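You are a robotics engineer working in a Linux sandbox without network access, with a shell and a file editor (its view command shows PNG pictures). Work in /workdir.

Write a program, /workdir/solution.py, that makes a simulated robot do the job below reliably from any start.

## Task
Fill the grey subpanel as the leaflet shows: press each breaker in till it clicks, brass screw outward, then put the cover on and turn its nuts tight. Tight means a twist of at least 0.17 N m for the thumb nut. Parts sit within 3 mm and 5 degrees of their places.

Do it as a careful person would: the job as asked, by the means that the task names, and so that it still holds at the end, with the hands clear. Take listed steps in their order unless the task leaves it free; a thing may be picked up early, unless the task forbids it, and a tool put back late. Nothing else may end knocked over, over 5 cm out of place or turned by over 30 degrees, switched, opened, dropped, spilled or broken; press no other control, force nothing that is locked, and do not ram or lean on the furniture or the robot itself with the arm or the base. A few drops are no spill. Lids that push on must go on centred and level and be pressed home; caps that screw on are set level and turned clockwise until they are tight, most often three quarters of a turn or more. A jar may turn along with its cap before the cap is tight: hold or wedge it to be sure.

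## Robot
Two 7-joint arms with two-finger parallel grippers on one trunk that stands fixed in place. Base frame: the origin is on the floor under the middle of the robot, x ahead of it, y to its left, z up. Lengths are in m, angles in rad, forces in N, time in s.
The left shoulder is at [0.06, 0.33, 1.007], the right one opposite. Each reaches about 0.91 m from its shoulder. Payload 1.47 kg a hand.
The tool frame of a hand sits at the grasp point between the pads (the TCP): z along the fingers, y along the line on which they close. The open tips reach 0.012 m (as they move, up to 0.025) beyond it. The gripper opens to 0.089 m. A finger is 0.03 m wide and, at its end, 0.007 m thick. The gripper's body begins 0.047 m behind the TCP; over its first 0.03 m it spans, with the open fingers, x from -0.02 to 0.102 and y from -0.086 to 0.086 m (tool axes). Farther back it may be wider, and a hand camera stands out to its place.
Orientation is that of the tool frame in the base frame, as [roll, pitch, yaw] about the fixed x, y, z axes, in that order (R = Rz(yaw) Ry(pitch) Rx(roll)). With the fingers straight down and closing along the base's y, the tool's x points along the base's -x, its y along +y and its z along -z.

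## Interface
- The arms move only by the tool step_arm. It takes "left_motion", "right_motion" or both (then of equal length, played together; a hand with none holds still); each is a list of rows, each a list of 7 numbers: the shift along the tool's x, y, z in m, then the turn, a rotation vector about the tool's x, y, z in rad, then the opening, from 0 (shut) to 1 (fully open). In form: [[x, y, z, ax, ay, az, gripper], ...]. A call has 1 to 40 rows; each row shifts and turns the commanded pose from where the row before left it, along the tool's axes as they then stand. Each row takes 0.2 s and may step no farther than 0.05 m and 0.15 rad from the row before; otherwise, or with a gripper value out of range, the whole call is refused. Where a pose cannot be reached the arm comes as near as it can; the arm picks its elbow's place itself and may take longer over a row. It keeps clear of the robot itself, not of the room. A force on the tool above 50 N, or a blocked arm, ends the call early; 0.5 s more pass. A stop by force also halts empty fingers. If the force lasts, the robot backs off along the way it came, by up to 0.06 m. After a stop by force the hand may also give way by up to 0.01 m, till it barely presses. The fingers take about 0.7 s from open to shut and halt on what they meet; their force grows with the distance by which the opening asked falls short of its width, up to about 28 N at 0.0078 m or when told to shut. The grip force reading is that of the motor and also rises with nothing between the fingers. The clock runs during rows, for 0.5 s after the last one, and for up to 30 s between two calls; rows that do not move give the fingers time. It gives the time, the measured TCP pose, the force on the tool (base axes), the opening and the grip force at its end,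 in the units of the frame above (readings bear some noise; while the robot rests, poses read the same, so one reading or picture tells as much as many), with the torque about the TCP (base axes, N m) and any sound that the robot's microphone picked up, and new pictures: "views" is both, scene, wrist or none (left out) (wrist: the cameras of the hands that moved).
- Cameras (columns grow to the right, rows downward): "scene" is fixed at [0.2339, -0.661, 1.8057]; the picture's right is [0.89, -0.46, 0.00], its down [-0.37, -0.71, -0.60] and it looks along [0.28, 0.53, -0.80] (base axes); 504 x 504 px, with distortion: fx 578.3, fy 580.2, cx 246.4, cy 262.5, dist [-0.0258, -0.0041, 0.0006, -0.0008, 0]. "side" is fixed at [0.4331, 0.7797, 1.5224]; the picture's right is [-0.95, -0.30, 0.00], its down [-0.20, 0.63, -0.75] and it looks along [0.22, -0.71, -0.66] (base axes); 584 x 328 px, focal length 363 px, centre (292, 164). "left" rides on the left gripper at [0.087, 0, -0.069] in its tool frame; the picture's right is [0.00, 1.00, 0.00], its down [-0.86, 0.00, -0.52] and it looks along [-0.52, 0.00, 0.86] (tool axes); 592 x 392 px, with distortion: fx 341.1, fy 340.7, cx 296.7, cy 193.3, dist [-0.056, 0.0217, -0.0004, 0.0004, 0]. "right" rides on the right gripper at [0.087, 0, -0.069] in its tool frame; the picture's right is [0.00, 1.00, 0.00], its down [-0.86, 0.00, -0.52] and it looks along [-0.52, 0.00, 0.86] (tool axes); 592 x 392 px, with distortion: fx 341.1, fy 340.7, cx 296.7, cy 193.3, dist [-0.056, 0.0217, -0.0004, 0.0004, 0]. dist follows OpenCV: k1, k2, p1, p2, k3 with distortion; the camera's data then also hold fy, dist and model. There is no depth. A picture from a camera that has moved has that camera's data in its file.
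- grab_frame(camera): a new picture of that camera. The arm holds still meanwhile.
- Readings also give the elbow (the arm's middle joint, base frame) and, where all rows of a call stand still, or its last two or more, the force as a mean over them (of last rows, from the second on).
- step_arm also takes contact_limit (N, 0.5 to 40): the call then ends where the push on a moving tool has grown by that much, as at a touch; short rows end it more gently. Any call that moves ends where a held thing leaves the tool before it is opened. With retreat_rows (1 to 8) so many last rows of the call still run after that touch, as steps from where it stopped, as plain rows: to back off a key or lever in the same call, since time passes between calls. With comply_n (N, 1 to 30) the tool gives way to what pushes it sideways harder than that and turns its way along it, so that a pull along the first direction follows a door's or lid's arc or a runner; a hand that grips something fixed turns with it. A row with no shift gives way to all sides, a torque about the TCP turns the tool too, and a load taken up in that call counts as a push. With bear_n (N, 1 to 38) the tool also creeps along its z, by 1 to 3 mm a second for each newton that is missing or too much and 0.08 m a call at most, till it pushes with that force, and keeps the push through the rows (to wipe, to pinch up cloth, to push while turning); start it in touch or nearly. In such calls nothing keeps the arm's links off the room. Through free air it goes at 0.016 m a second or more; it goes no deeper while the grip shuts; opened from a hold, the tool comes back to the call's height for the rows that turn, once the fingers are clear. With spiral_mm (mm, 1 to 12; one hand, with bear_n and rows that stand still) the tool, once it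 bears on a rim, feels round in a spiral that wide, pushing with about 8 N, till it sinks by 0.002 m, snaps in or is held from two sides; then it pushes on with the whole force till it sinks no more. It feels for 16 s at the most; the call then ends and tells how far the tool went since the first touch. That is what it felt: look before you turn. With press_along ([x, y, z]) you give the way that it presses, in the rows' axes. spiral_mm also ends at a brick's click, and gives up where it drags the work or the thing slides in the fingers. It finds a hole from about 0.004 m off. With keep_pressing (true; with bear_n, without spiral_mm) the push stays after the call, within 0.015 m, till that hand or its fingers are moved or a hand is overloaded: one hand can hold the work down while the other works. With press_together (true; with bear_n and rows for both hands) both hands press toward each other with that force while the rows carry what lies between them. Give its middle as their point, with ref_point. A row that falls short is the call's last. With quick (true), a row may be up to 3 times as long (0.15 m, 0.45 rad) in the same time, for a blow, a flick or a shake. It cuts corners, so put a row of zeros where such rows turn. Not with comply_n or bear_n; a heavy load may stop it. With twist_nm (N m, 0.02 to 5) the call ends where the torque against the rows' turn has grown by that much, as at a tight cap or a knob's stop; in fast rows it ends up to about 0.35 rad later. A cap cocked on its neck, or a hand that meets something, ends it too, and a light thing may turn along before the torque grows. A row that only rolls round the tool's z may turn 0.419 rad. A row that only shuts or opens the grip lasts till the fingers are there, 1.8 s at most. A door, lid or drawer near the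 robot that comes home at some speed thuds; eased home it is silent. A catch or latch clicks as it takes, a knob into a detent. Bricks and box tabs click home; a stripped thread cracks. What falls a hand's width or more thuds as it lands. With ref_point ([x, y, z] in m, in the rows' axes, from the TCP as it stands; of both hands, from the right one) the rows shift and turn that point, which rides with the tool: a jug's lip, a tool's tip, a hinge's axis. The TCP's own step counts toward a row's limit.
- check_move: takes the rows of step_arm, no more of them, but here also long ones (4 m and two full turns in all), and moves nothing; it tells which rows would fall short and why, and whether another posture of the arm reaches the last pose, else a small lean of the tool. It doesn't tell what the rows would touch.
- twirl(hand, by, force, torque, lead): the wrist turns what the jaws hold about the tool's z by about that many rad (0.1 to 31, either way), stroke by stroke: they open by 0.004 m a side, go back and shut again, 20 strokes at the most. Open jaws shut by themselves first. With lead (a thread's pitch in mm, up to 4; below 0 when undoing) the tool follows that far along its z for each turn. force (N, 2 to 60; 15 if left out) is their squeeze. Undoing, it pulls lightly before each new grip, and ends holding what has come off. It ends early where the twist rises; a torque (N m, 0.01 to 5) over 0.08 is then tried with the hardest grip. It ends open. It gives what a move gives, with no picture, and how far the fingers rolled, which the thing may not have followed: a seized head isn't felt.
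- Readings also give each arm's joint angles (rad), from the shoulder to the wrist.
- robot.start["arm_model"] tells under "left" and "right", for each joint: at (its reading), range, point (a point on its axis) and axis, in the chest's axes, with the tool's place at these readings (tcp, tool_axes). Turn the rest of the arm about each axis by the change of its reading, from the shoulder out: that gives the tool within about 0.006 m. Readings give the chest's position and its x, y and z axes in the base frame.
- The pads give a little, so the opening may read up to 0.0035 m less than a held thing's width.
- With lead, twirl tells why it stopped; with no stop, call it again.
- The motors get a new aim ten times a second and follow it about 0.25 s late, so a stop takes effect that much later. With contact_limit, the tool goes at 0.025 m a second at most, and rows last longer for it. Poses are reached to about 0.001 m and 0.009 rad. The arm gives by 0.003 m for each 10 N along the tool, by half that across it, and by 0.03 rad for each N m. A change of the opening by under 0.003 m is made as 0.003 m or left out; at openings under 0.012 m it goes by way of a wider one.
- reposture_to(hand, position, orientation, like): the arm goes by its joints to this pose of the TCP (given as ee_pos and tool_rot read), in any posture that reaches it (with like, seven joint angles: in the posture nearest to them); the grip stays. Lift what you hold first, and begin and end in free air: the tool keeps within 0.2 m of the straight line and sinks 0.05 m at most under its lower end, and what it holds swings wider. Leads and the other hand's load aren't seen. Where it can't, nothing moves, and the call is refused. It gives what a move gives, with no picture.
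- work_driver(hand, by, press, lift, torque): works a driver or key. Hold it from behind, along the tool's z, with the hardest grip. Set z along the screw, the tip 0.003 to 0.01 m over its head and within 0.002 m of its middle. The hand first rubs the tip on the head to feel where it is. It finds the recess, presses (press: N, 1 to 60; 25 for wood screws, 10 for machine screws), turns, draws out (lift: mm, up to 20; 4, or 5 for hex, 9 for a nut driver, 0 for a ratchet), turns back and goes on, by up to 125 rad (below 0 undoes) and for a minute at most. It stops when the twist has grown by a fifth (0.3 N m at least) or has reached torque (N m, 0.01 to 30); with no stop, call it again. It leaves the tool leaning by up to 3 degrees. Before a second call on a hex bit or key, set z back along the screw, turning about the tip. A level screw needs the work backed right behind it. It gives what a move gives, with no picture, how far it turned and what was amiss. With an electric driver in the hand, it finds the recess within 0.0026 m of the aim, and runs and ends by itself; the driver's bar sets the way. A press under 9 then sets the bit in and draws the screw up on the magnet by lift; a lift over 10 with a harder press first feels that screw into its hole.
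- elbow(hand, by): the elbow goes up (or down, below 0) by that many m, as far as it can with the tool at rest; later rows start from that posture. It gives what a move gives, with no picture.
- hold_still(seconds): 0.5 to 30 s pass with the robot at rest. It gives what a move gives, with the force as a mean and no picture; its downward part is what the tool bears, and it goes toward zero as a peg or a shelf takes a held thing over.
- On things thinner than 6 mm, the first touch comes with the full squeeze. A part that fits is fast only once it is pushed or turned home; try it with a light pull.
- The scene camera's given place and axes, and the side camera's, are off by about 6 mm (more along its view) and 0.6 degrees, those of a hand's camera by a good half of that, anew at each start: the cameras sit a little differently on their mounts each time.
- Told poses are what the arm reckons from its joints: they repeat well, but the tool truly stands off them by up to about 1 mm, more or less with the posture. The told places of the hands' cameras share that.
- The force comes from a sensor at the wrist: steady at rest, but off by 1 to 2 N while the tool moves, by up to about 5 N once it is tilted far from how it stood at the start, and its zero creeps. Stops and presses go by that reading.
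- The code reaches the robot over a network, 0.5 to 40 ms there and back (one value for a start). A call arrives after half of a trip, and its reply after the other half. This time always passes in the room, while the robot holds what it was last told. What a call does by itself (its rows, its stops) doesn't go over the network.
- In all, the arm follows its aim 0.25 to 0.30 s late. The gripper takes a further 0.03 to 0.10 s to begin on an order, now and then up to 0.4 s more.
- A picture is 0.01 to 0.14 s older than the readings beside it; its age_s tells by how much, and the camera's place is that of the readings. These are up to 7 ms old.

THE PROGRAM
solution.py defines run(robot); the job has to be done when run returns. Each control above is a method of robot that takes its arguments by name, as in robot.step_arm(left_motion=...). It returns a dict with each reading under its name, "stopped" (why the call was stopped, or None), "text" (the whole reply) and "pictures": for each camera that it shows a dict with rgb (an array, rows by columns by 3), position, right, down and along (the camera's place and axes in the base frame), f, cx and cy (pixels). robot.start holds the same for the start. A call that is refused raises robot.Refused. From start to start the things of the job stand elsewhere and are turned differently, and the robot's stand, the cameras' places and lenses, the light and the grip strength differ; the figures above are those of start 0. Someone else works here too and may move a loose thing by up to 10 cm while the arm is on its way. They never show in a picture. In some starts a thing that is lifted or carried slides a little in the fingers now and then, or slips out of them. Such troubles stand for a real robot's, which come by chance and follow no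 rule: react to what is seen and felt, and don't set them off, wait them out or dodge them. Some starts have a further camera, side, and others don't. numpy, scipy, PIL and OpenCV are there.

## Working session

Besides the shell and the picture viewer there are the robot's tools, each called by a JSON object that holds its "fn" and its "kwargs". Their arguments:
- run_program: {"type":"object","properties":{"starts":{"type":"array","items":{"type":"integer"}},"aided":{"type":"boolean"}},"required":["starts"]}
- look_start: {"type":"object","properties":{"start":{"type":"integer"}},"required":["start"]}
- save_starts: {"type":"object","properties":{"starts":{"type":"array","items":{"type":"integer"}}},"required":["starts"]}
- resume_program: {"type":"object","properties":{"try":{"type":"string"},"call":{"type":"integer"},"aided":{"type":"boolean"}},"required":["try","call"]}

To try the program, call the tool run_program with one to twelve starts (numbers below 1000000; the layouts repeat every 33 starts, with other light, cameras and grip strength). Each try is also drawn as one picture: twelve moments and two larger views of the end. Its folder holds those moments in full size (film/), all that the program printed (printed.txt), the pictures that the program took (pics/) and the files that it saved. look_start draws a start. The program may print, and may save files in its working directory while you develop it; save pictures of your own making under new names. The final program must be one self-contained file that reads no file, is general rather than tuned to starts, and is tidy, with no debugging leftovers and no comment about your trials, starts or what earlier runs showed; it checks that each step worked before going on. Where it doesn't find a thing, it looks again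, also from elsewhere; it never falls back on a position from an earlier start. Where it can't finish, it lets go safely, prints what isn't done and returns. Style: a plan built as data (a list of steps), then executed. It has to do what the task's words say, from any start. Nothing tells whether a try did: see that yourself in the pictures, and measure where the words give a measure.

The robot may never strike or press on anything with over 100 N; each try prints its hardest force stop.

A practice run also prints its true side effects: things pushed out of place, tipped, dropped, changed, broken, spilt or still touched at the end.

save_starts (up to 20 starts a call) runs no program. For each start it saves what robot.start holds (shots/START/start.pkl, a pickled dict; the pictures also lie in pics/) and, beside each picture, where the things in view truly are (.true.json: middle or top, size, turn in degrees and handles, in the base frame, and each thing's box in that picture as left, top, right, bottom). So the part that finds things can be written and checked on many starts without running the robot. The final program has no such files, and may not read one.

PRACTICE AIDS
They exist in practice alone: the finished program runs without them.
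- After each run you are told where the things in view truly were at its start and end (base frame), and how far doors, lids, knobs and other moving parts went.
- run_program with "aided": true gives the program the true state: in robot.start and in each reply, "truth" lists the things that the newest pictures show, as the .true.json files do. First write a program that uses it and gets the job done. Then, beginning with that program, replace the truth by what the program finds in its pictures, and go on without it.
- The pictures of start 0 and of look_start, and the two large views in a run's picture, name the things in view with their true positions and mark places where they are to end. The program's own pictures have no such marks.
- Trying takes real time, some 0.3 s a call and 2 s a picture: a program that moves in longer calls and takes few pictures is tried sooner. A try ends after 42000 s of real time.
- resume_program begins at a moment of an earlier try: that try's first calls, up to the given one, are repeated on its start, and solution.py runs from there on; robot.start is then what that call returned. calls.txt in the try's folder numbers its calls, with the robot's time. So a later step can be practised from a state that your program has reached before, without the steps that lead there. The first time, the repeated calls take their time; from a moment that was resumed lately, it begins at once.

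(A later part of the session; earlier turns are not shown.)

{"fn": "run_program", "kwargs": {"starts": [21,301,302,303,304,305], "aided": true}}

```text
start 21: the program ran to its end; ended at 2946 s after 1600 calls; force stops 0; side effects: none; picture: runs/028_start21/film.png
truly, at the start (base frame, m): main breaker middle [0.565, 0.292, 0.776], turned -95.0 degrees; red breaker middle [0.75, -0.315, 0.775], turned -82.0 degrees; red breaker middle [0.836, -0.431, 0.775], turned -103.0 degrees; blue breaker middle [0.714, -0.205, 0.775], turned -94.0 degrees; white breaker middle [0.702, -0.378, 0.775], turned -61.0 degrees; blue breaker middle [0.697, -0.248, 0.775], turned -90.0 degrees; blue breaker middle [0.61, -0.306, 0.775], turned -78.0 degrees; blue breaker middle [0.705, -0.462, 0.775], turned -95.0 degrees; red breaker middle [0.595, -0.184, 0.775], turned -90.0 degrees; double breaker middle [0.583, 0.199, 0.776], turned -84.0 degrees; white breaker middle [0.591, -0.377, 0.775], turned -86.0 degrees; red breaker middle [0.584, -0.241, 0.775], turned -100.0 degrees; double breaker middle [0.569, 0.387, 0.776], turned -96.0 degrees; panel cover middle [0.77, 0.302, 0.767], turned -90.0 degrees; thumb nut middle [0.546, 0.064, 0.747], turned -95.0 degrees; thumb nut middle [0.556, -0.004, 0.747], turned -79.0 degrees
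truly, at the end (base frame, m): main breaker middle [0.676, 0.056, 0.786], turned -90.0 degrees; red breaker middle [0.754, -0.058, 0.786], turned 90.0 degrees; red breaker middle [0.675, -0.008, 0.786], turned -90.0 degrees; blue breaker middle [0.675, -0.033, 0.786], turned -90.0 degrees; white breaker middle [0.754, -0.033, 0.786], turned 90.0 degrees; blue breaker middle [0.675, -0.084, 0.786], turned -90.0 degrees; blue breaker middle [0.755, 0.069, 0.786], turned 90.0 degrees; blue breaker middle [0.675, -0.109, 0.786], turned -90.0 degrees; red breaker middle [0.676, 0.018, 0.786], turned -90.0 degrees; double breaker middle [0.755, 0.005, 0.786], turned 90.0 degrees; white breaker middle [0.675, -0.058, 0.786], turned -90.0 degrees; red breaker middle [0.755, 0.043, 0.786], turned 90.0 degrees; double breaker middle [0.754, -0.097, 0.786], turned 90.0 degrees; panel cover middle [0.716, -0.021, 0.816], turned -90.0 degrees; thumb nut middle [0.81, 0.1, 0.813], turned -33.0 degrees; thumb nut middle [0.81, -0.14, 0.813], turned 48.0 degrees
undone 0

start 301: the program ran to its end; ended at 2438 s after 1044 calls; force stops 0; side effects: subpanel lights on the floor; picture: runs/028_start301/film.png
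truly, at the start (base frame, m): main breaker middle [0.606, 0.3, 0.776], turned -92.0 degrees; red breaker middle [0.734, -0.304, 0.775], turned -87.0 degrees; red breaker middle [0.711, -0.418, 0.775], turned -106.0 degrees; blue breaker middle [0.812, -0.228, 0.775], turned -70.0 degrees; white breaker middle [0.723, -0.351, 0.775], turned -84.0 degrees; blue breaker middle [0.708, -0.223, 0.775], turned -89.0 degrees; blue breaker middle [0.611, -0.319, 0.775], turned -82.0 degrees; blue breaker middle [0.601, -0.41, 0.775], turned -91.0 degrees; red breaker middle [0.6, -0.207, 0.775], turned -78.0 degrees; double breaker middle [0.58, 0.194, 0.776], turned -99.0 degrees; white breaker middle [0.595, -0.365, 0.775], turned -90.0 degrees; red breaker middle [0.564, -0.259, 0.775], turned -91.0 degrees; double breaker middle [0.568, 0.38, 0.776], turned -103.0 degrees; panel cover middle [0.77, 0.302, 0.767], turned -90.0 degrees; thumb nut middle [0.559, 0.074, 0.747], turned -123.0 degrees; thumb nut middle [0.554, 0.003, 0.747], turned -74.0 degrees
truly, at the end (base frame, m): main breaker middle [0.675, 0.056, 0.786], turned -90.0 degrees; red breaker middle [0.755, 0.043, 0.786], turned 90.0 degrees; red breaker middle [0.675, 0.018, 0.786], turned -90.0 degrees; blue breaker middle [0.675, -0.084, 0.786], turned -90.0 degrees; white breaker middle [0.723, -0.351, 0.775], turned -84.0 degrees; blue breaker middle [0.755, 0.069, 0.786], turned 90.0 degrees; blue breaker middle [0.675, -0.033, 0.786], turned -90.0 degrees; blue breaker middle [-0.037, -2.01, 0.012], turned -42.0 degrees; red breaker middle [0.755, -0.058, 0.786], turned 90.0 degrees; double breaker middle [0.755, 0.005, 0.786], turned 90.0 degrees; white breaker middle [0.595, -0.365, 0.775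], turned -90.0 degrees; red breaker middle [0.676, -0.007, 0.786], turned -90.0 degrees; double breaker middle [0.755, -0.096, 0.786], turned 90.0 degrees; panel cover middle [0.77, 0.302, 0.767], turned -90.0 degrees; thumb nut middle [0.559, 0.074, 0.747], turned -123.0 degrees; thumb nut middle [0.554, 0.003, 0.747], turned -74.0 degrees
undone 9

start 302: the program ran to its end; ended at 2632 s after 1482 calls; force stops 0; side effects: none; picture: runs/028_start302/film.png
truly, at the start (base frame, m): main breaker middle [0.574, 0.269, 0.776], turned -91.0 degrees; red breaker middle [0.762, -0.315, 0.775], turned -106.0 degrees; red breaker middle [0.745, -0.419, 0.775], turned -72.0 degrees; blue breaker middle [0.806, -0.184, 0.775], turned -68.0 degrees; white breaker middle [0.705, -0.365, 0.775], turned -90.0 degrees; blue breaker middle [0.693, -0.213, 0.775], turned -82.0 degrees; blue breaker middle [0.587, -0.301, 0.775], turned -89.0 degrees; blue breaker middle [0.554, -0.429, 0.775], turned -89.0 degrees; red breaker middle [0.564, -0.203, 0.775], turned -95.0 degrees; double breaker middle [0.565, 0.195, 0.776], turned -89.0 degrees; white breaker middle [0.588, -0.364, 0.775], turned -68.0 degrees; red breaker middle [0.595, -0.255, 0.775], turned -90.0 degrees; double breaker middle [0.601, 0.344, 0.776], turned -77.0 degrees; panel cover middle [0.77, 0.302, 0.767], turned -90.0 degrees; thumb nut middle [0.549, 0.061, 0.747], turned -68.0 degrees; thumb nut middle [0.543, 0.007, 0.747], turned -78.0 degrees
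truly, at the end (base frame, m): main breaker middle [0.675, 0.056, 0.786], turned -90.0 degrees; red breaker middle [0.755, 0.043, 0.786], turned 90.0 degrees; red breaker middle [0.675, 0.018, 0.786], turned -90.0 degrees; blue breaker middle [0.676, -0.033, 0.786], turned -90.0 degrees; white breaker middle [0.675, -0.058, 0.786], turned -90.0 degrees; blue breaker middle [0.755, 0.069, 0.786], turned 90.0 degrees; blue breaker middle [0.675, -0.109, 0.786], turned -90.0 degrees; blue breaker middle [0.675, -0.084, 0.786], turned -90.0 degrees; red breaker middle [0.676, -0.007, 0.786], turned -90.0 degrees; double breaker middle [0.755, 0.005, 0.786], turned 90.0 degrees; white breaker middle [0.755, -0.033, 0.786], turned 90.0 degrees; red breaker middle [0.755, -0.058, 0.786], turned 90.0 degrees; double breaker middle [0.755, -0.096, 0.786], turned 90.0 degrees; panel cover middle [0.715, -0.02, 0.816], turned -90.0 degrees; thumb nut middle [0.62, 0.1, 0.813], turned 139.0 degrees; thumb nut middle [0.62, -0.14, 0.813], turned -87.0 degrees
undone 0

start 303: the program ran to its end; ended at 2639 s after 1478 calls; force stops 0; side effects: none; picture: runs/028_start303/film.png
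truly, at the start (base frame, m): main breaker middle [0.584, 0.29, 0.776], turned -84.0 degrees; red breaker middle [0.8, -0.336, 0.775], turned -70.0 degrees; red breaker middle [0.738, -0.423, 0.775], turned -79.0 degrees; blue breaker middle [0.743, -0.187, 0.775], turned -90.0 degrees; white breaker middle [0.705, -0.341, 0.775], turned -119.0 degrees; blue breaker middle [0.714, -0.236, 0.775], turned -97.0 degrees; blue breaker middle [0.592, -0.303, 0.775], turned -90.0 degrees; blue breaker middle [0.627, -0.436, 0.775], turned -90.0 degrees; red breaker middle [0.573, -0.181, 0.775], turned -112.0 degrees; double breaker middle [0.573, 0.197, 0.776], turned -121.0 degrees; white breaker middle [0.586, -0.384, 0.775], turned -89.0 degrees; red breaker middle [0.602, -0.251, 0.775], turned -97.0 degrees; double breaker middle [0.585, 0.407, 0.776], turned -77.0 degrees; panel cover middle [0.77, 0.302, 0.767], turned -90.0 degrees; thumb nut middle [0.532, 0.122, 0.747], turned -86.0 degrees; thumb nut middle [0.534, 0.046, 0.747], turned -87.0 degrees
truly, at the end (base frame, m): main breaker middle [0.676, 0.056, 0.786], turned -90.0 degrees; red breaker middle [0.675, -0.008, 0.786], turned -90.0 degrees; red breaker middle [0.676, 0.018, 0.786], turned -90.0 degrees; blue breaker middle [0.675, -0.084, 0.786], turned -90.0 degrees; white breaker middle [0.754, -0.033, 0.786], turned 90.0 degrees; blue breaker middle [0.755, 0.069, 0.786], turned 90.0 degrees; blue breaker middle [0.675, -0.109, 0.786], turned -90.0 degrees; blue breaker middle [0.675, -0.033, 0.786], turned -90.0 degrees; red breaker middle [0.755, 0.043, 0.786], turned 90.0 degrees; double breaker middle [0.755, 0.005, 0.786], turned 90.0 degrees; white breaker middle [0.675, -0.058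, 0.786], turned -90.0 degrees; red breaker middle [0.754, -0.058, 0.786], turned 90.0 degrees; double breaker middle [0.754, -0.097, 0.786], turned 90.0 degrees; panel cover middle [0.715, -0.021, 0.816], turned -90.0 degrees; thumb nut middle [0.62, 0.1, 0.813], turned -72.0 degrees; thumb nut middle [0.62, -0.14, 0.813], turned -120.0 degrees
undone 0

start 304: the program ran to its end; ended at 3718 s after 1879 calls; force stops 0; side effects: none; picture: runs/028_start304/film.png
truly, at the start (base frame, m): main breaker middle [0.603, 0.29, 0.776], turned -97.0 degrees; red breaker middle [0.713, -0.314, 0.775], turned -82.0 degrees; red breaker middle [0.757, -0.432, 0.775], turned -78.0 degrees; blue breaker middle [0.717, -0.192, 0.775], turned -89.0 degrees; white breaker middle [0.755, -0.366, 0.775], turned -85.0 degrees; blue breaker middle [0.757, -0.262, 0.775], turned -95.0 degrees; blue breaker middle [0.611, -0.302, 0.775], turned -81.0 degrees; blue breaker middle [0.657, -0.466, 0.775], turned -92.0 degrees; red breaker middle [0.596, -0.194, 0.775], turned -92.0 degrees; double breaker middle [0.581, 0.211, 0.776], turned -103.0 degrees; white breaker middle [0.607, -0.404, 0.775], turned -98.0 degrees; red breaker middle [0.61, -0.238, 0.775], turned -95.0 degrees; double breaker middle [0.58, 0.401, 0.776], turned -91.0 degrees; panel cover middle [0.77, 0.302, 0.767], turned -90.0 degrees; thumb nut middle [0.562, 0.064, 0.747], turned -69.0 degrees; thumb nut middle [0.536, -0.004, 0.747], turned -95.0 degrees
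truly, at the end (base frame, m): main breaker middle [0.676, 0.056, 0.786], turned -90.0 degrees; red breaker middle [0.755, 0.043, 0.786], turned 90.0 degrees; red breaker middle [0.676, 0.018, 0.786], turned -90.0 degrees; blue breaker middle [0.675, -0.109, 0.786], turned -90.0 degrees; white breaker middle [0.754, -0.033, 0.786], turned 90.0 degrees; blue breaker middle [0.755, 0.069, 0.786], turned 90.0 degrees; blue breaker middle [0.675, -0.033, 0.786], turned -90.0 degrees; blue breaker middle [0.675, -0.084, 0.786], turned -90.0 degrees; red breaker middle [0.675, -0.008, 0.786], turned -90.0 degrees; double breaker middle [0.754, -0.097, 0.786], turned 90.0 degrees; white breaker middle [0.675, -0.058, 0.786], turned -90.0 degrees; red breaker middle [0.754, -0.058, 0.786], turned 90.0 degrees; double breaker middle [0.755, 0.005, 0.786], turned 90.0 degrees; panel cover middle [0.715, -0.022, 0.816], turned -90.0 degrees; thumb nut middle [0.81, -0.14, 0.813], turned 28.0 degrees; thumb nut middle [0.62, -0.14, 0.813], turned -155.0 degrees
undone 0

start 305: the program ran to its end; ended at 3307 s after 1648 calls; force stops 0; side effects: none; picture: runs/028_start305/film.png
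truly, at the start (base frame, m): main breaker middle [0.556, 0.285, 0.776], turned -91.0 degrees; red breaker middle [0.828, -0.227, 0.775], turned -57.0 degrees; red breaker middle [0.837, -0.324, 0.775], turned -119.0 degrees; blue breaker middle [0.718, -0.198, 0.775], turned -102.0 degrees; white breaker middle [0.729, -0.32, 0.775], turned -95.0 degrees; blue breaker middle [0.73, -0.263, 0.775], turned -95.0 degrees; blue breaker middle [0.586, -0.312, 0.775], turned -96.0 degrees; blue breaker middle [0.647, -0.464, 0.775], turned -83.0 degrees; red breaker middle [0.623, -0.197, 0.775], turned -73.0 degrees; double breaker middle [0.571, 0.18, 0.776], turned -79.0 degrees; white breaker middle [0.698, -0.418, 0.775], turned -90.0 degrees; red breaker middle [0.637, -0.254, 0.775], turned -93.0 degrees; double breaker middle [0.587, 0.401, 0.776], turned -52.0 degrees; panel cover middle [0.77, 0.302, 0.767], turned -90.0 degrees; thumb nut middle [0.553, 0.117, 0.747], turned -92.0 degrees; thumb nut middle [0.566, 0.004, 0.747], turned -106.0 degrees
truly, at the end (base frame, m): main breaker middle [0.675, 0.056, 0.786], turned -90.0 degrees; red breaker middle [0.675, -0.007, 0.786], turned -90.0 degrees; red breaker middle [0.675, 0.018, 0.786], turned -90.0 degrees; blue breaker middle [0.675, -0.109, 0.786], turned -90.0 degrees; white breaker middle [0.755, -0.033, 0.786], turned 90.0 degrees; blue breaker middle [0.675, -0.083, 0.786], turned -90.0 degrees; blue breaker middle [0.676, -0.033, 0.786], turned -90.0 degrees; blue breaker middle [0.755, 0.069, 0.786], turned 90.0 degrees; red breaker middle [0.755, -0.058, 0.786], turned 90.0 degrees; double breaker middle [0.755, -0.096, 0.786], turned 90.0 degrees; white breaker middle [0.675, -0.058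, 0.786], turned -90.0 degrees; red breaker middle [0.755, 0.043, 0.786], turned 90.0 degrees; double breaker middle [0.755, 0.005, 0.786], turned 90.0 degrees; panel cover middle [0.716, -0.02, 0.816], turned -90.0 degrees; thumb nut middle [0.81, 0.1, 0.813], turned 38.0 degrees; thumb nut middle [0.62, 0.1, 0.813], turned -113.0 degrees
undone 0
```

```bash
cd /workdir; n=$(grep -n "STEP" runs/028_start301/log.txt | tail -1 | cut -d: -f1); sed -n "$n,\$p" runs/028_start301/log.txt | cut -c1-200 | head -70; cat runs/028_start301/printed.txt | tail -5
```

```text
 1111 c633 STEP press the blue breaker into slot 8 of the near row real 1954
press the blue breaker into slot 8 of the near row: no blue is to be seen
 1111 c633  RECOVER 1 v124
 1125 c640   v127 follow flat cover ok [ 1.   0.6 -1.   0.1 -0.  -0.1] e0.84 c0.95 s0.36  truth[-1.2  0.4  1. ] tilt 0
 1162 c644    REPOSTURE None right [ 107.   25. -129.  123.   20.   75.  -30.] > [ 15. -17. -25. 124.  -8.  72.  -6.]
 1191 c663    REPOSTURE None left [ 64. -39. -60. 122. -33.  82.  16.] > [ 15. -16. -25. 123.  -7.  72.  -7.]
 1204 c673   v141 follow flat cover ok [-1.4  0.6  1.5  0.  -0.   0.2] e0.93 c0.92 s3.37  truth[ 0.1 -0.2 -0.5] tilt 0
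 1204 c673  recovered; missing {'blue': 1}
press the blue breaker into slot 8 of the near row: no blue is to be seen
 1204 c673  RECOVER 2 v141
 1247 c679   v144 follow flat nut ok [ -1.1  -0.1  -0.4   0.   -0.  -10.7] e0.84 c0.90 s0.67  truth[0.4 0.  0.4] tilt 0
 1316 c708  recovered; missing {'blue': 1}
press the blue breaker into slot 8 of the near row: no blue is to be seen
 1316 c708  RECOVER 3 v158
 1362 c714    REPOSTURE None right [ 115.   22. -135.  123.   16.   73.  -28.] > [ 15. -17. -25. 124.  -7.  72.  -7.]
 1367 c716   v161 follow flat cover ok [ 1.2 -0.9 -1.1  0.  -0.1 -0.1] e0.81 c0.96 s0.34  truth[-1.   0.7  0.6] tilt 0
 1367 c716   v161 follow flat nut ok [ 1.  -0.2 -0.4 -0.  -0.   2.6] e0.94 c0.82 s0.53  truth[ 0.1  0.3 -0. ] tilt 0
 1437 c745   v175 follow flat cover ok [-1.5  0.7  1.5 -0.   0.1  0.2] e0.92 c0.92 s2.98  truth[ 0.5 -0.  -0.9] tilt 0
 1437 c745  recovered; missing {'blue': 1}
press the blue breaker into slot 8 of the near row: no blue is to be seen
 1437 c745  RECOVER 4 v175
 1472 c747    REPOSTURE None left [-41. -17.  24. 123.   7.  72. -19.] > [ 15. -17. -25. 124.  -8.  72.  -6.]
 1487 c753   v178 follow flat white ok [-1.1  0.6 -0.4  0.  -0.  -0.3] e0.88 c0.90 s0.28  truth[ 0.9  0.6 -1. ] tilt 0
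 1487 c753   v178 follow flat cover ok [ 0.4 -1.2  0.1  0.  -0.  -0.1] e0.81 c1.00 s0.33  truth[ 0.1  1.1 -1. ] tilt 0
 1555 c782  recovered; missing {'blue': 1}
press the blue breaker into slot 8 of the near row: no blue is to be seen
 1555 c782  RECOVER 5 v192
 1602 c788    REPOSTURE None right [ -65.   35.   81.   92.  145.  -84. -161.] > [ 15. -17. -25. 124.  -7.  72.  -7.]
 1607 c790   v195 follow flat cover ok [ 1.4  0.6 -1.3  0.1 -0.  -0.1] e0.82 c0.96 s0.32  truth[-1.3  0.5  0.3] tilt 0
 1668 c811    REPOSTURE None left [ 58. -33. -57. 122. -28.  79.  11.] > [ 15. -17. -25. 123.  -7.  72.  -7.]
 1682 c821   v209 follow flat white ok [ 0.9 -0.4  1.  -0.  -0.   0.4] e0.87 c0.87 s3.47  truth[-0.1  1.  -2. ] tilt 0
 1682 c821   v209 follow flat cover ok [-1.6  0.4  1.1  0.   0.   0.1] e0.93 c0.90 s3.06  truth[ 0.3  0.1 -0.9] tilt 0
 1682 c821  recovered; missing {'blue': 1}
press the blue breaker into slot 8 of the near row: no blue is to be seen
 1682 c821  RECOVER 6 v209
 1726 c827   v212 follow flat white ok [-1.4  1.1 -0.3  0.  -0.   1.2] e0.80 c0.91 s0.35  truth[ 1.3 -0.1 -1.7] tilt 0
 1726 c827   v212 follow flat nut ok [-0.5 -0.1 -0.   0.  -0.   9.6] e0.69 c0.85 s0.64  truth[-14.5  51.   -0.4] tilt 0
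 1726 c827   v212 follow flat nut ok [ 0.3 -0.3  0.3  0.  -0.  -8.5] e0.71 c0.89 s0.67  truth[0.1 0.3 0.1] tilt 0
 1798 c856   v226 follow flat white ok [ 1.4 -1.3  0.2 -0.  -0.  -1.2] e0.82 c0.87 s2.57  truth[-0.1  1.2 -1.9] tilt 0
 1798 c856  recovered; missing {'blue': 1}
press the blue breaker into slot 8 of the near row: no blue is to be seen
 1798 c856  RECOVER 7 v226
 1841 c862   v229 follow flat cover ok [ 1.1 -0.  -1.7  0.  -0.1 -0.1] e0.83 c0.93 s0.34  truth[-0.9  0.1  0.8] tilt 0
 1886 c872    REPOSTURE None right [ 123.   20. -142.  123.   12.   73.  -24.] > [ 15. -17. -25. 124.  -7.  72.  -7.]
 1918 c893  recovered; missing {'blue': 1}
press the blue breaker into slot 8 of the near row: no blue is to be seen
 1918 c893  RECOVER 8 v243
 1962 c899    REPOSTURE None left [-47. -18.  30. 124.   9.  72. -21.] > [ 14. -16. -24. 123.  -7.  72.  -7.]
 1967 c901   v246 follow flat cover ok [-0.6  1.5  0.3 -0.  -0.   0.1] e0.85 c1.00 s0.20  truth[-0.2 -1.3  0.6] tilt 0
 1967 c901   v246 follow flat nut ok [ -0.5   0.5  -0.4   0.    0.  -35.7] e0.78 c0.93 s0.67  truth[  1.7 120.6   0. ] tilt 0
 2024 c920    REPOSTURE None right [ 48. -27. -51. 123. -21.  75.   5.] > [ 15. -17. -25. 124.  -7.  72.  -7.]
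 2041 c932  recovered; missing {'blue': 1}
press the blue breaker into slot 8 of the near row: no blue is to be seen
 2041 c932  RECOVER 9 v260
 2084 c938    REPOSTURE None right [ 25. -18. -33. 123. -10.  72.  -4.] > [ 15. -17. -25. 124.  -7.  72.  -7.]
 2089 c940   v263 follow flat cover ok [ 1.1 -1.6  0.2 -0.   0.  -0. ] e0.83 c0.94 s0.33  truth[-1.4  0.3  0.3] tilt 0
 2163 c969   v277 follow flat cover ok [-1.8  0.4  1.5 -0.2  0.6  0. ] e0.90 c0.91 s3.31  truth[ 0.4 -0.1 -1.1] tilt 0
 2163 c969  recovered; missing {'blue': 1}
press the blue breaker into slot 8 of the near row: no blue is to be seen
 2163 c969  RECOVER 10 v277
 2207 c975   v280 follow flat nut ok [-1.1  1.1 -0.3 -0.  -0.  -8.7] e0.94 c0.96 s0.45  truth[ 1.2 -0.8  0.3] tilt 0
 2274 c1004  recovered; missing {'blue': 1}
press the blue breaker into slot 8 of the near row: no blue is to be seen
 2274 c1004  RECOVER 11 v294
 2310 c1006    REPOSTURE None right [-49. -18.  32. 124.  10.  72. -22.] > [ 15. -17. -25. 124.  -7.  72.  -7.]
 2328 c1012    REPOSTURE None right [ -66.   39.   87.   93.  141.  -86. -157.] > [ 14. -17. -25. 124.  -7.  72.  -7.]
 2332 c1014   v297 follow flat cover ok [ 1.7 -0.  -1.8  0.  -0.2 -0.3] e0.80 c0.94 s0.34  truth[-1.3 -0.   0.7] tilt 0
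 2332 c1014   v297 follow flat nut ok [ 1.  -0.9  0.1  0.  -0.  11.3] e0.93 c0.84 s0.55  truth[0.2 0.2 0.1] tilt 0
 2404 c1043   v311 follow flat cover ok [-1.7  0.2  1.4  0.1 -0.1  0.3] e0.93 c0.93 s2.98  truth[ 0.4 -0.2 -0.8] tilt 0
 2404 c1043  recovered; missing {'blue': 1}
undone 9
```

View /workdir/runs/028_start301/film.png

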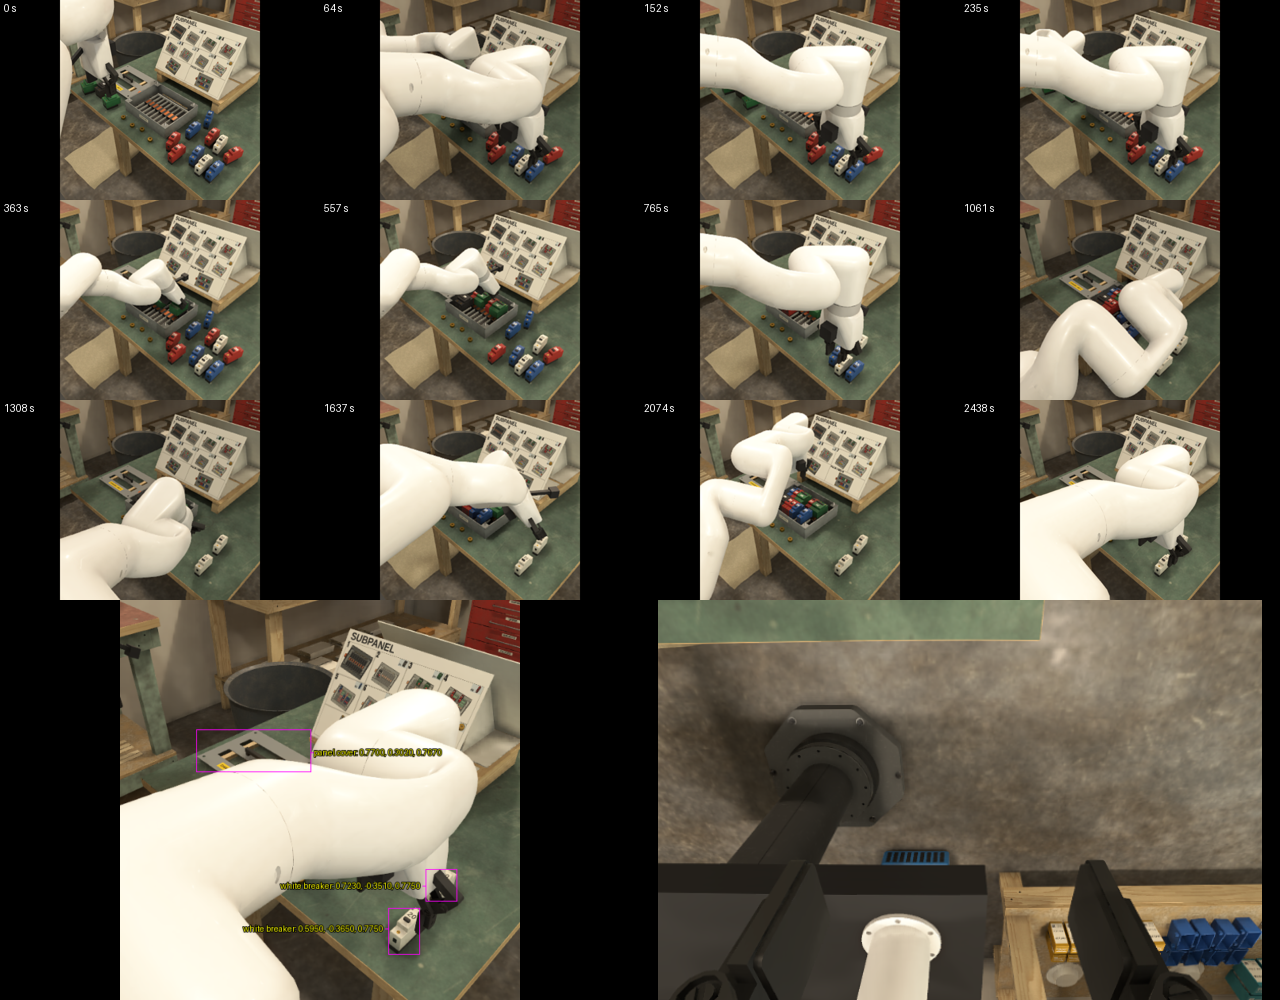

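```bash
cd /workdir && grep -nE "   ! [^s]|   ! stopped|   !  |thud|forget|slipped|RECOVER|STEP" runs/028_start301/log.txt | cut -c1-170 | head -50
```

```text
1:    0 c0 STEP find the panel real 0
6:  110 c50 STEP find the parts real 176
8:  110 c50 STEP press the main breaker into slot 1 of the near row real 616
30:  199 c100 STEP press the double breaker into slot 3 of the far row real 701
61:  291 c160 STEP press the double breaker into slot 7 of the far row real 820
91:  383 c225 STEP press the red breaker into slot 2 of the far row real 925
120:  475 c287 STEP press the red breaker into slot 6 of the far row real 1057
148:  565 c347 STEP press the red breaker into slot 4 of the near row real 1176
170:  612 c382 STEP press the red breaker into slot 3 of the near row real 1240
190:  660 c419 STEP press the blue breaker into slot 1 of the far row real 1302
217:  758 c481 STEP press the blue breaker into slot 7 of the near row real 1426
221:  777 c490    ! thud stopped in row 11 (right hand): the held thing left the tool; the commanded pose is now the measured one
222:press the blue breaker into slot 7 of the near row: the blue slipped from the fingers
223:  777 c490  RECOVER 1 v88
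224:  778 c491   forget blue [ 666.2 -121.3  874.7] truth[-23.2 -49.7 -98.7] tilt 0
227:  798 c499   forget blue [ 642.7 -172.2  775. ] truth[0.3 1.2 1. ] tilt 0
235:  890 c516    !  stopped in row 5 (right hand): the held thing left the tool; the commanded pose is now the measured one
236:press the blue breaker into slot 7 of the near row: the blue slipped from the fingers
237:  890 c516  RECOVER 2 v95
238:  891 c517    ! thud 
239:  891 c517   forget blue [ 608.9 -382.5  876.4] truth[  34.1  211.5 -100.4] tilt 0
262: 1054 c594 STEP press the blue breaker into slot 5 of the near row real 1882
284: 1111 c633 STEP press the blue breaker into slot 8 of the near row real 1954
286: 1111 c633  RECOVER 1 v124
293: 1204 c673  RECOVER 2 v141
297: 1316 c708  RECOVER 3 v158
304: 1437 c745  RECOVER 4 v175
310: 1555 c782  RECOVER 5 v192
318: 1682 c821  RECOVER 6 v209
325: 1798 c856  RECOVER 7 v226
330: 1918 c893  RECOVER 8 v243
337: 2041 c932  RECOVER 9 v260
343: 2163 c969  RECOVER 10 v277
347: 2274 c1004  RECOVER 11 v294
```

```bash
cd /workdir && sed -n "217,262p" runs/028_start301/log.txt | cut -c1-200; grep -nE "^ *(514|515|516|517)[ :.]" runs/028_start301/calls.txt | cut -c1-400; head -3 runs/028_start301/calls.txt | cut -c1-200
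```

```text
  758 c481 STEP press the blue breaker into slot 7 of the near row real 1426
  765 c483  HOP blue [ 611.6 -320.1  776.6] tilt 0 right final c0.6 w25/34 lean 25>25 wind 9>-26 slack 275>156
  768 c485   v88 follow flat blue ok [ 0.4  0.2 -0.4  0.   0.  -0.2] e0.88 c0.94 s0.38  truth[-1.   0.8 -1.2] tilt 0
  772 c487   touch free [-0.1  0.1 -0.1] F [ 0.2  0.4 -0.4]  q [ 42  25 -37 127  65  15 -57]
  777 c490    ! thud stopped in row 11 (right hand): the held thing left the tool; the commanded pose is now the measured one
press the blue breaker into slot 7 of the near row: the blue slipped from the fingers
  777 c490  RECOVER 1 v88
  778 c491   forget blue [ 666.2 -121.3  874.7] truth[-23.2 -49.7 -98.7] tilt 0
  793 c497    REPOSTURE None right [ 100.   30. -125.  123.   25.   77.  -35.] > [ 15. -17. -25. 123.  -7.  72.  -7.]
  798 c499   v91 found blue [ 642.7 -172.2  775. ] tilt 0 trust 0.89/0.6 truth[0.3 1.2 1. ] tilt 0 real 1504
  798 c499   forget blue [ 642.7 -172.2  775. ] truth[0.3 1.2 1. ] tilt 0
  845 c505    REPOSTURE None right [ -67.   49.   97.   95.  131.  -91. -148.] > [ 14. -17. -25. 124.  -7.  72.  -7.]
  848 c507   v94 found blue [ 643.4 -172.1  775.3] tilt 0 trust 0.86/0.6 truth[-0.4  1.1  0.7] tilt 0 real 1580
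  848 c507  recovered; missing {}
  848 c508  HOP blue [ 601.8 -410.3  776.2] tilt 0 right final c0.6 w25/34 lean 25>25 wind 9>-26 slack 279>156
  882 c510   v95 follow flat blue ok [ 0.5  0.1  0.2  0.   0.  -0.2] e0.91 c0.88 s0.37  truth[-1.4  0.2 -1.4] tilt 0
  882 c510   v95 follow flat white ok [ 0.6  0.2 -0.1  0.   0.  -0.2] e0.80 c0.85 s0.26  truth[-1.1  0.4 -1.4] tilt 0
  887 c513   touch free [-0.2 -0.3  0.2] F [ 0.6  0.6 -1. ]  q [-10  18   4 133  19   4 -25]
  890 c516    !  stopped in row 5 (right hand): the held thing left the tool; the commanded pose is now the measured one
press the blue breaker into slot 7 of the near row: the blue slipped from the fingers
  890 c516  RECOVER 2 v95
  891 c517    ! thud 
  891 c517   forget blue [ 608.9 -382.5  876.4] truth[  34.1  211.5 -100.4] tilt 0
  931 c525    REPOSTURE None right [ -60.   26.   67.   91.  156.  -79. -171.] > [ 15. -17. -25. 124.  -7.  72.  -7.]
  972 c554  recovered; missing {'blue': 1}
 1006 c556  HOP blue [ 813.2 -229.1  776.2] tilt 0 right final c0.7 w25/34 lean 20>20 wind 14>-25 slack 42>135
 1010 c558   v113 follow flat blue ok [-0.   0.3  0.4 -0.   0.  -0.1] e0.88 c0.84 s0.38  truth[-1.2  0.8 -1.6] tilt 0
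 1014 c559   touch free [-0.1  0.2  0.6] F [ 0.6  0.6 -0.8]  q [  3  56   6  65   0  40 -15]
 1020 c563   v114 held blue [ 0.2 -0.  -0.  -0.1  0.1 -0.1] e0.95 c0.85 s0.25 tilt 0.1 truth[-1.   0.1 -1.3] tilt 0
 1020 c563   v114 panel [0.2 0.1 0.1 0.1 0.1 0.1] e0.86
 1024 c566   touch free [-0.6 -0.4  0.1] F [ 0.5  0.4 -2.1] seat[ 0.8  0.4 54.1  0.  -0.   0.2] q [ 27  31  -4  97 -10  35  31]
 1025 c567   v115 held blue [ 0.3  0.2  0.1  0.  -0.  -0. ] e0.96 c0.81 s0.26 tilt 0.2 truth[-1.4 -0.1 -1.3] tilt 0
 1025 c567   v115 panel [0.3 0.4 0.  0.1 0.1 0.1] e0.84
 1033 c575   touch free [ 0.3 -0.5  0. ] F [ 0.6  0.3 -1.8] seat[-0.3  0.5 14.   0.   0.  -0.3] q [ 27  35  -5  98 -11  30  32]
 1034 c576   v116 held blue [ 0.1 -0.3 -0.1  0.   0.1 -0. ] e0.96 c0.82 s0.23 tilt 0.2 truth[-1.2  0.3 -0.8] tilt 0
 1034 c576   v116 panel [0.5 0.2 0.  0.2 0.1 0.1] e0.86
 1040 c581   touch HIT [-0.4 -0.3  6.1] F [ 0.7  0.9 -0.8] seat[ 0.5  0.3  0.1  0.  -0.1  0.2] q [ 27  36  -5  98 -11  28  32]
 1040 c581   let go seat [ 0.5  0.3  0.1  0.  -0.1  0.2] F [ 0.7  0.9 -0.8]
 1044 c585   v117 panel [0.3 0.2 0.4 0.1 0.1 0.1] e0.85
 1044 c585   v117 follow free blue ok [-1.1 -0.  -0.4 -0.1  0.3  0.2] e0.87 c0.82 s0.36 seat[ 1.1  0.2 -0.8  0.1 -0.3  0.2] truth[-0.7 -0.1 -0.2] tilt 0
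 1047 c587   v118 panel [0.1 0.4 0.4 0.1 0.1 0.1] e0.88
 1050 c589   touch HIT [0.5 0.7 7. ] F [ 0.7  0.9 -0.6]  q [ 18  32   4 105  -9  16   9]
 1050 c589   felt right -1.0
 1053 c593    ! snap 
 1053 c593   snap after F [ 1.   0.7 13.4] now [-3.7 -1.  19.2]
 1054 c594 STEP press the blue breaker into slot 5 of the near row real 1882
514:514 887.6 s step_arm
515:515 889.0 s step_arm
516:516 890.3 s step_arm
517:517 891.0 s step_arm
1 5.8 s step_arm
2 12.5 s step_arm
3 13.3 s step_arm
```

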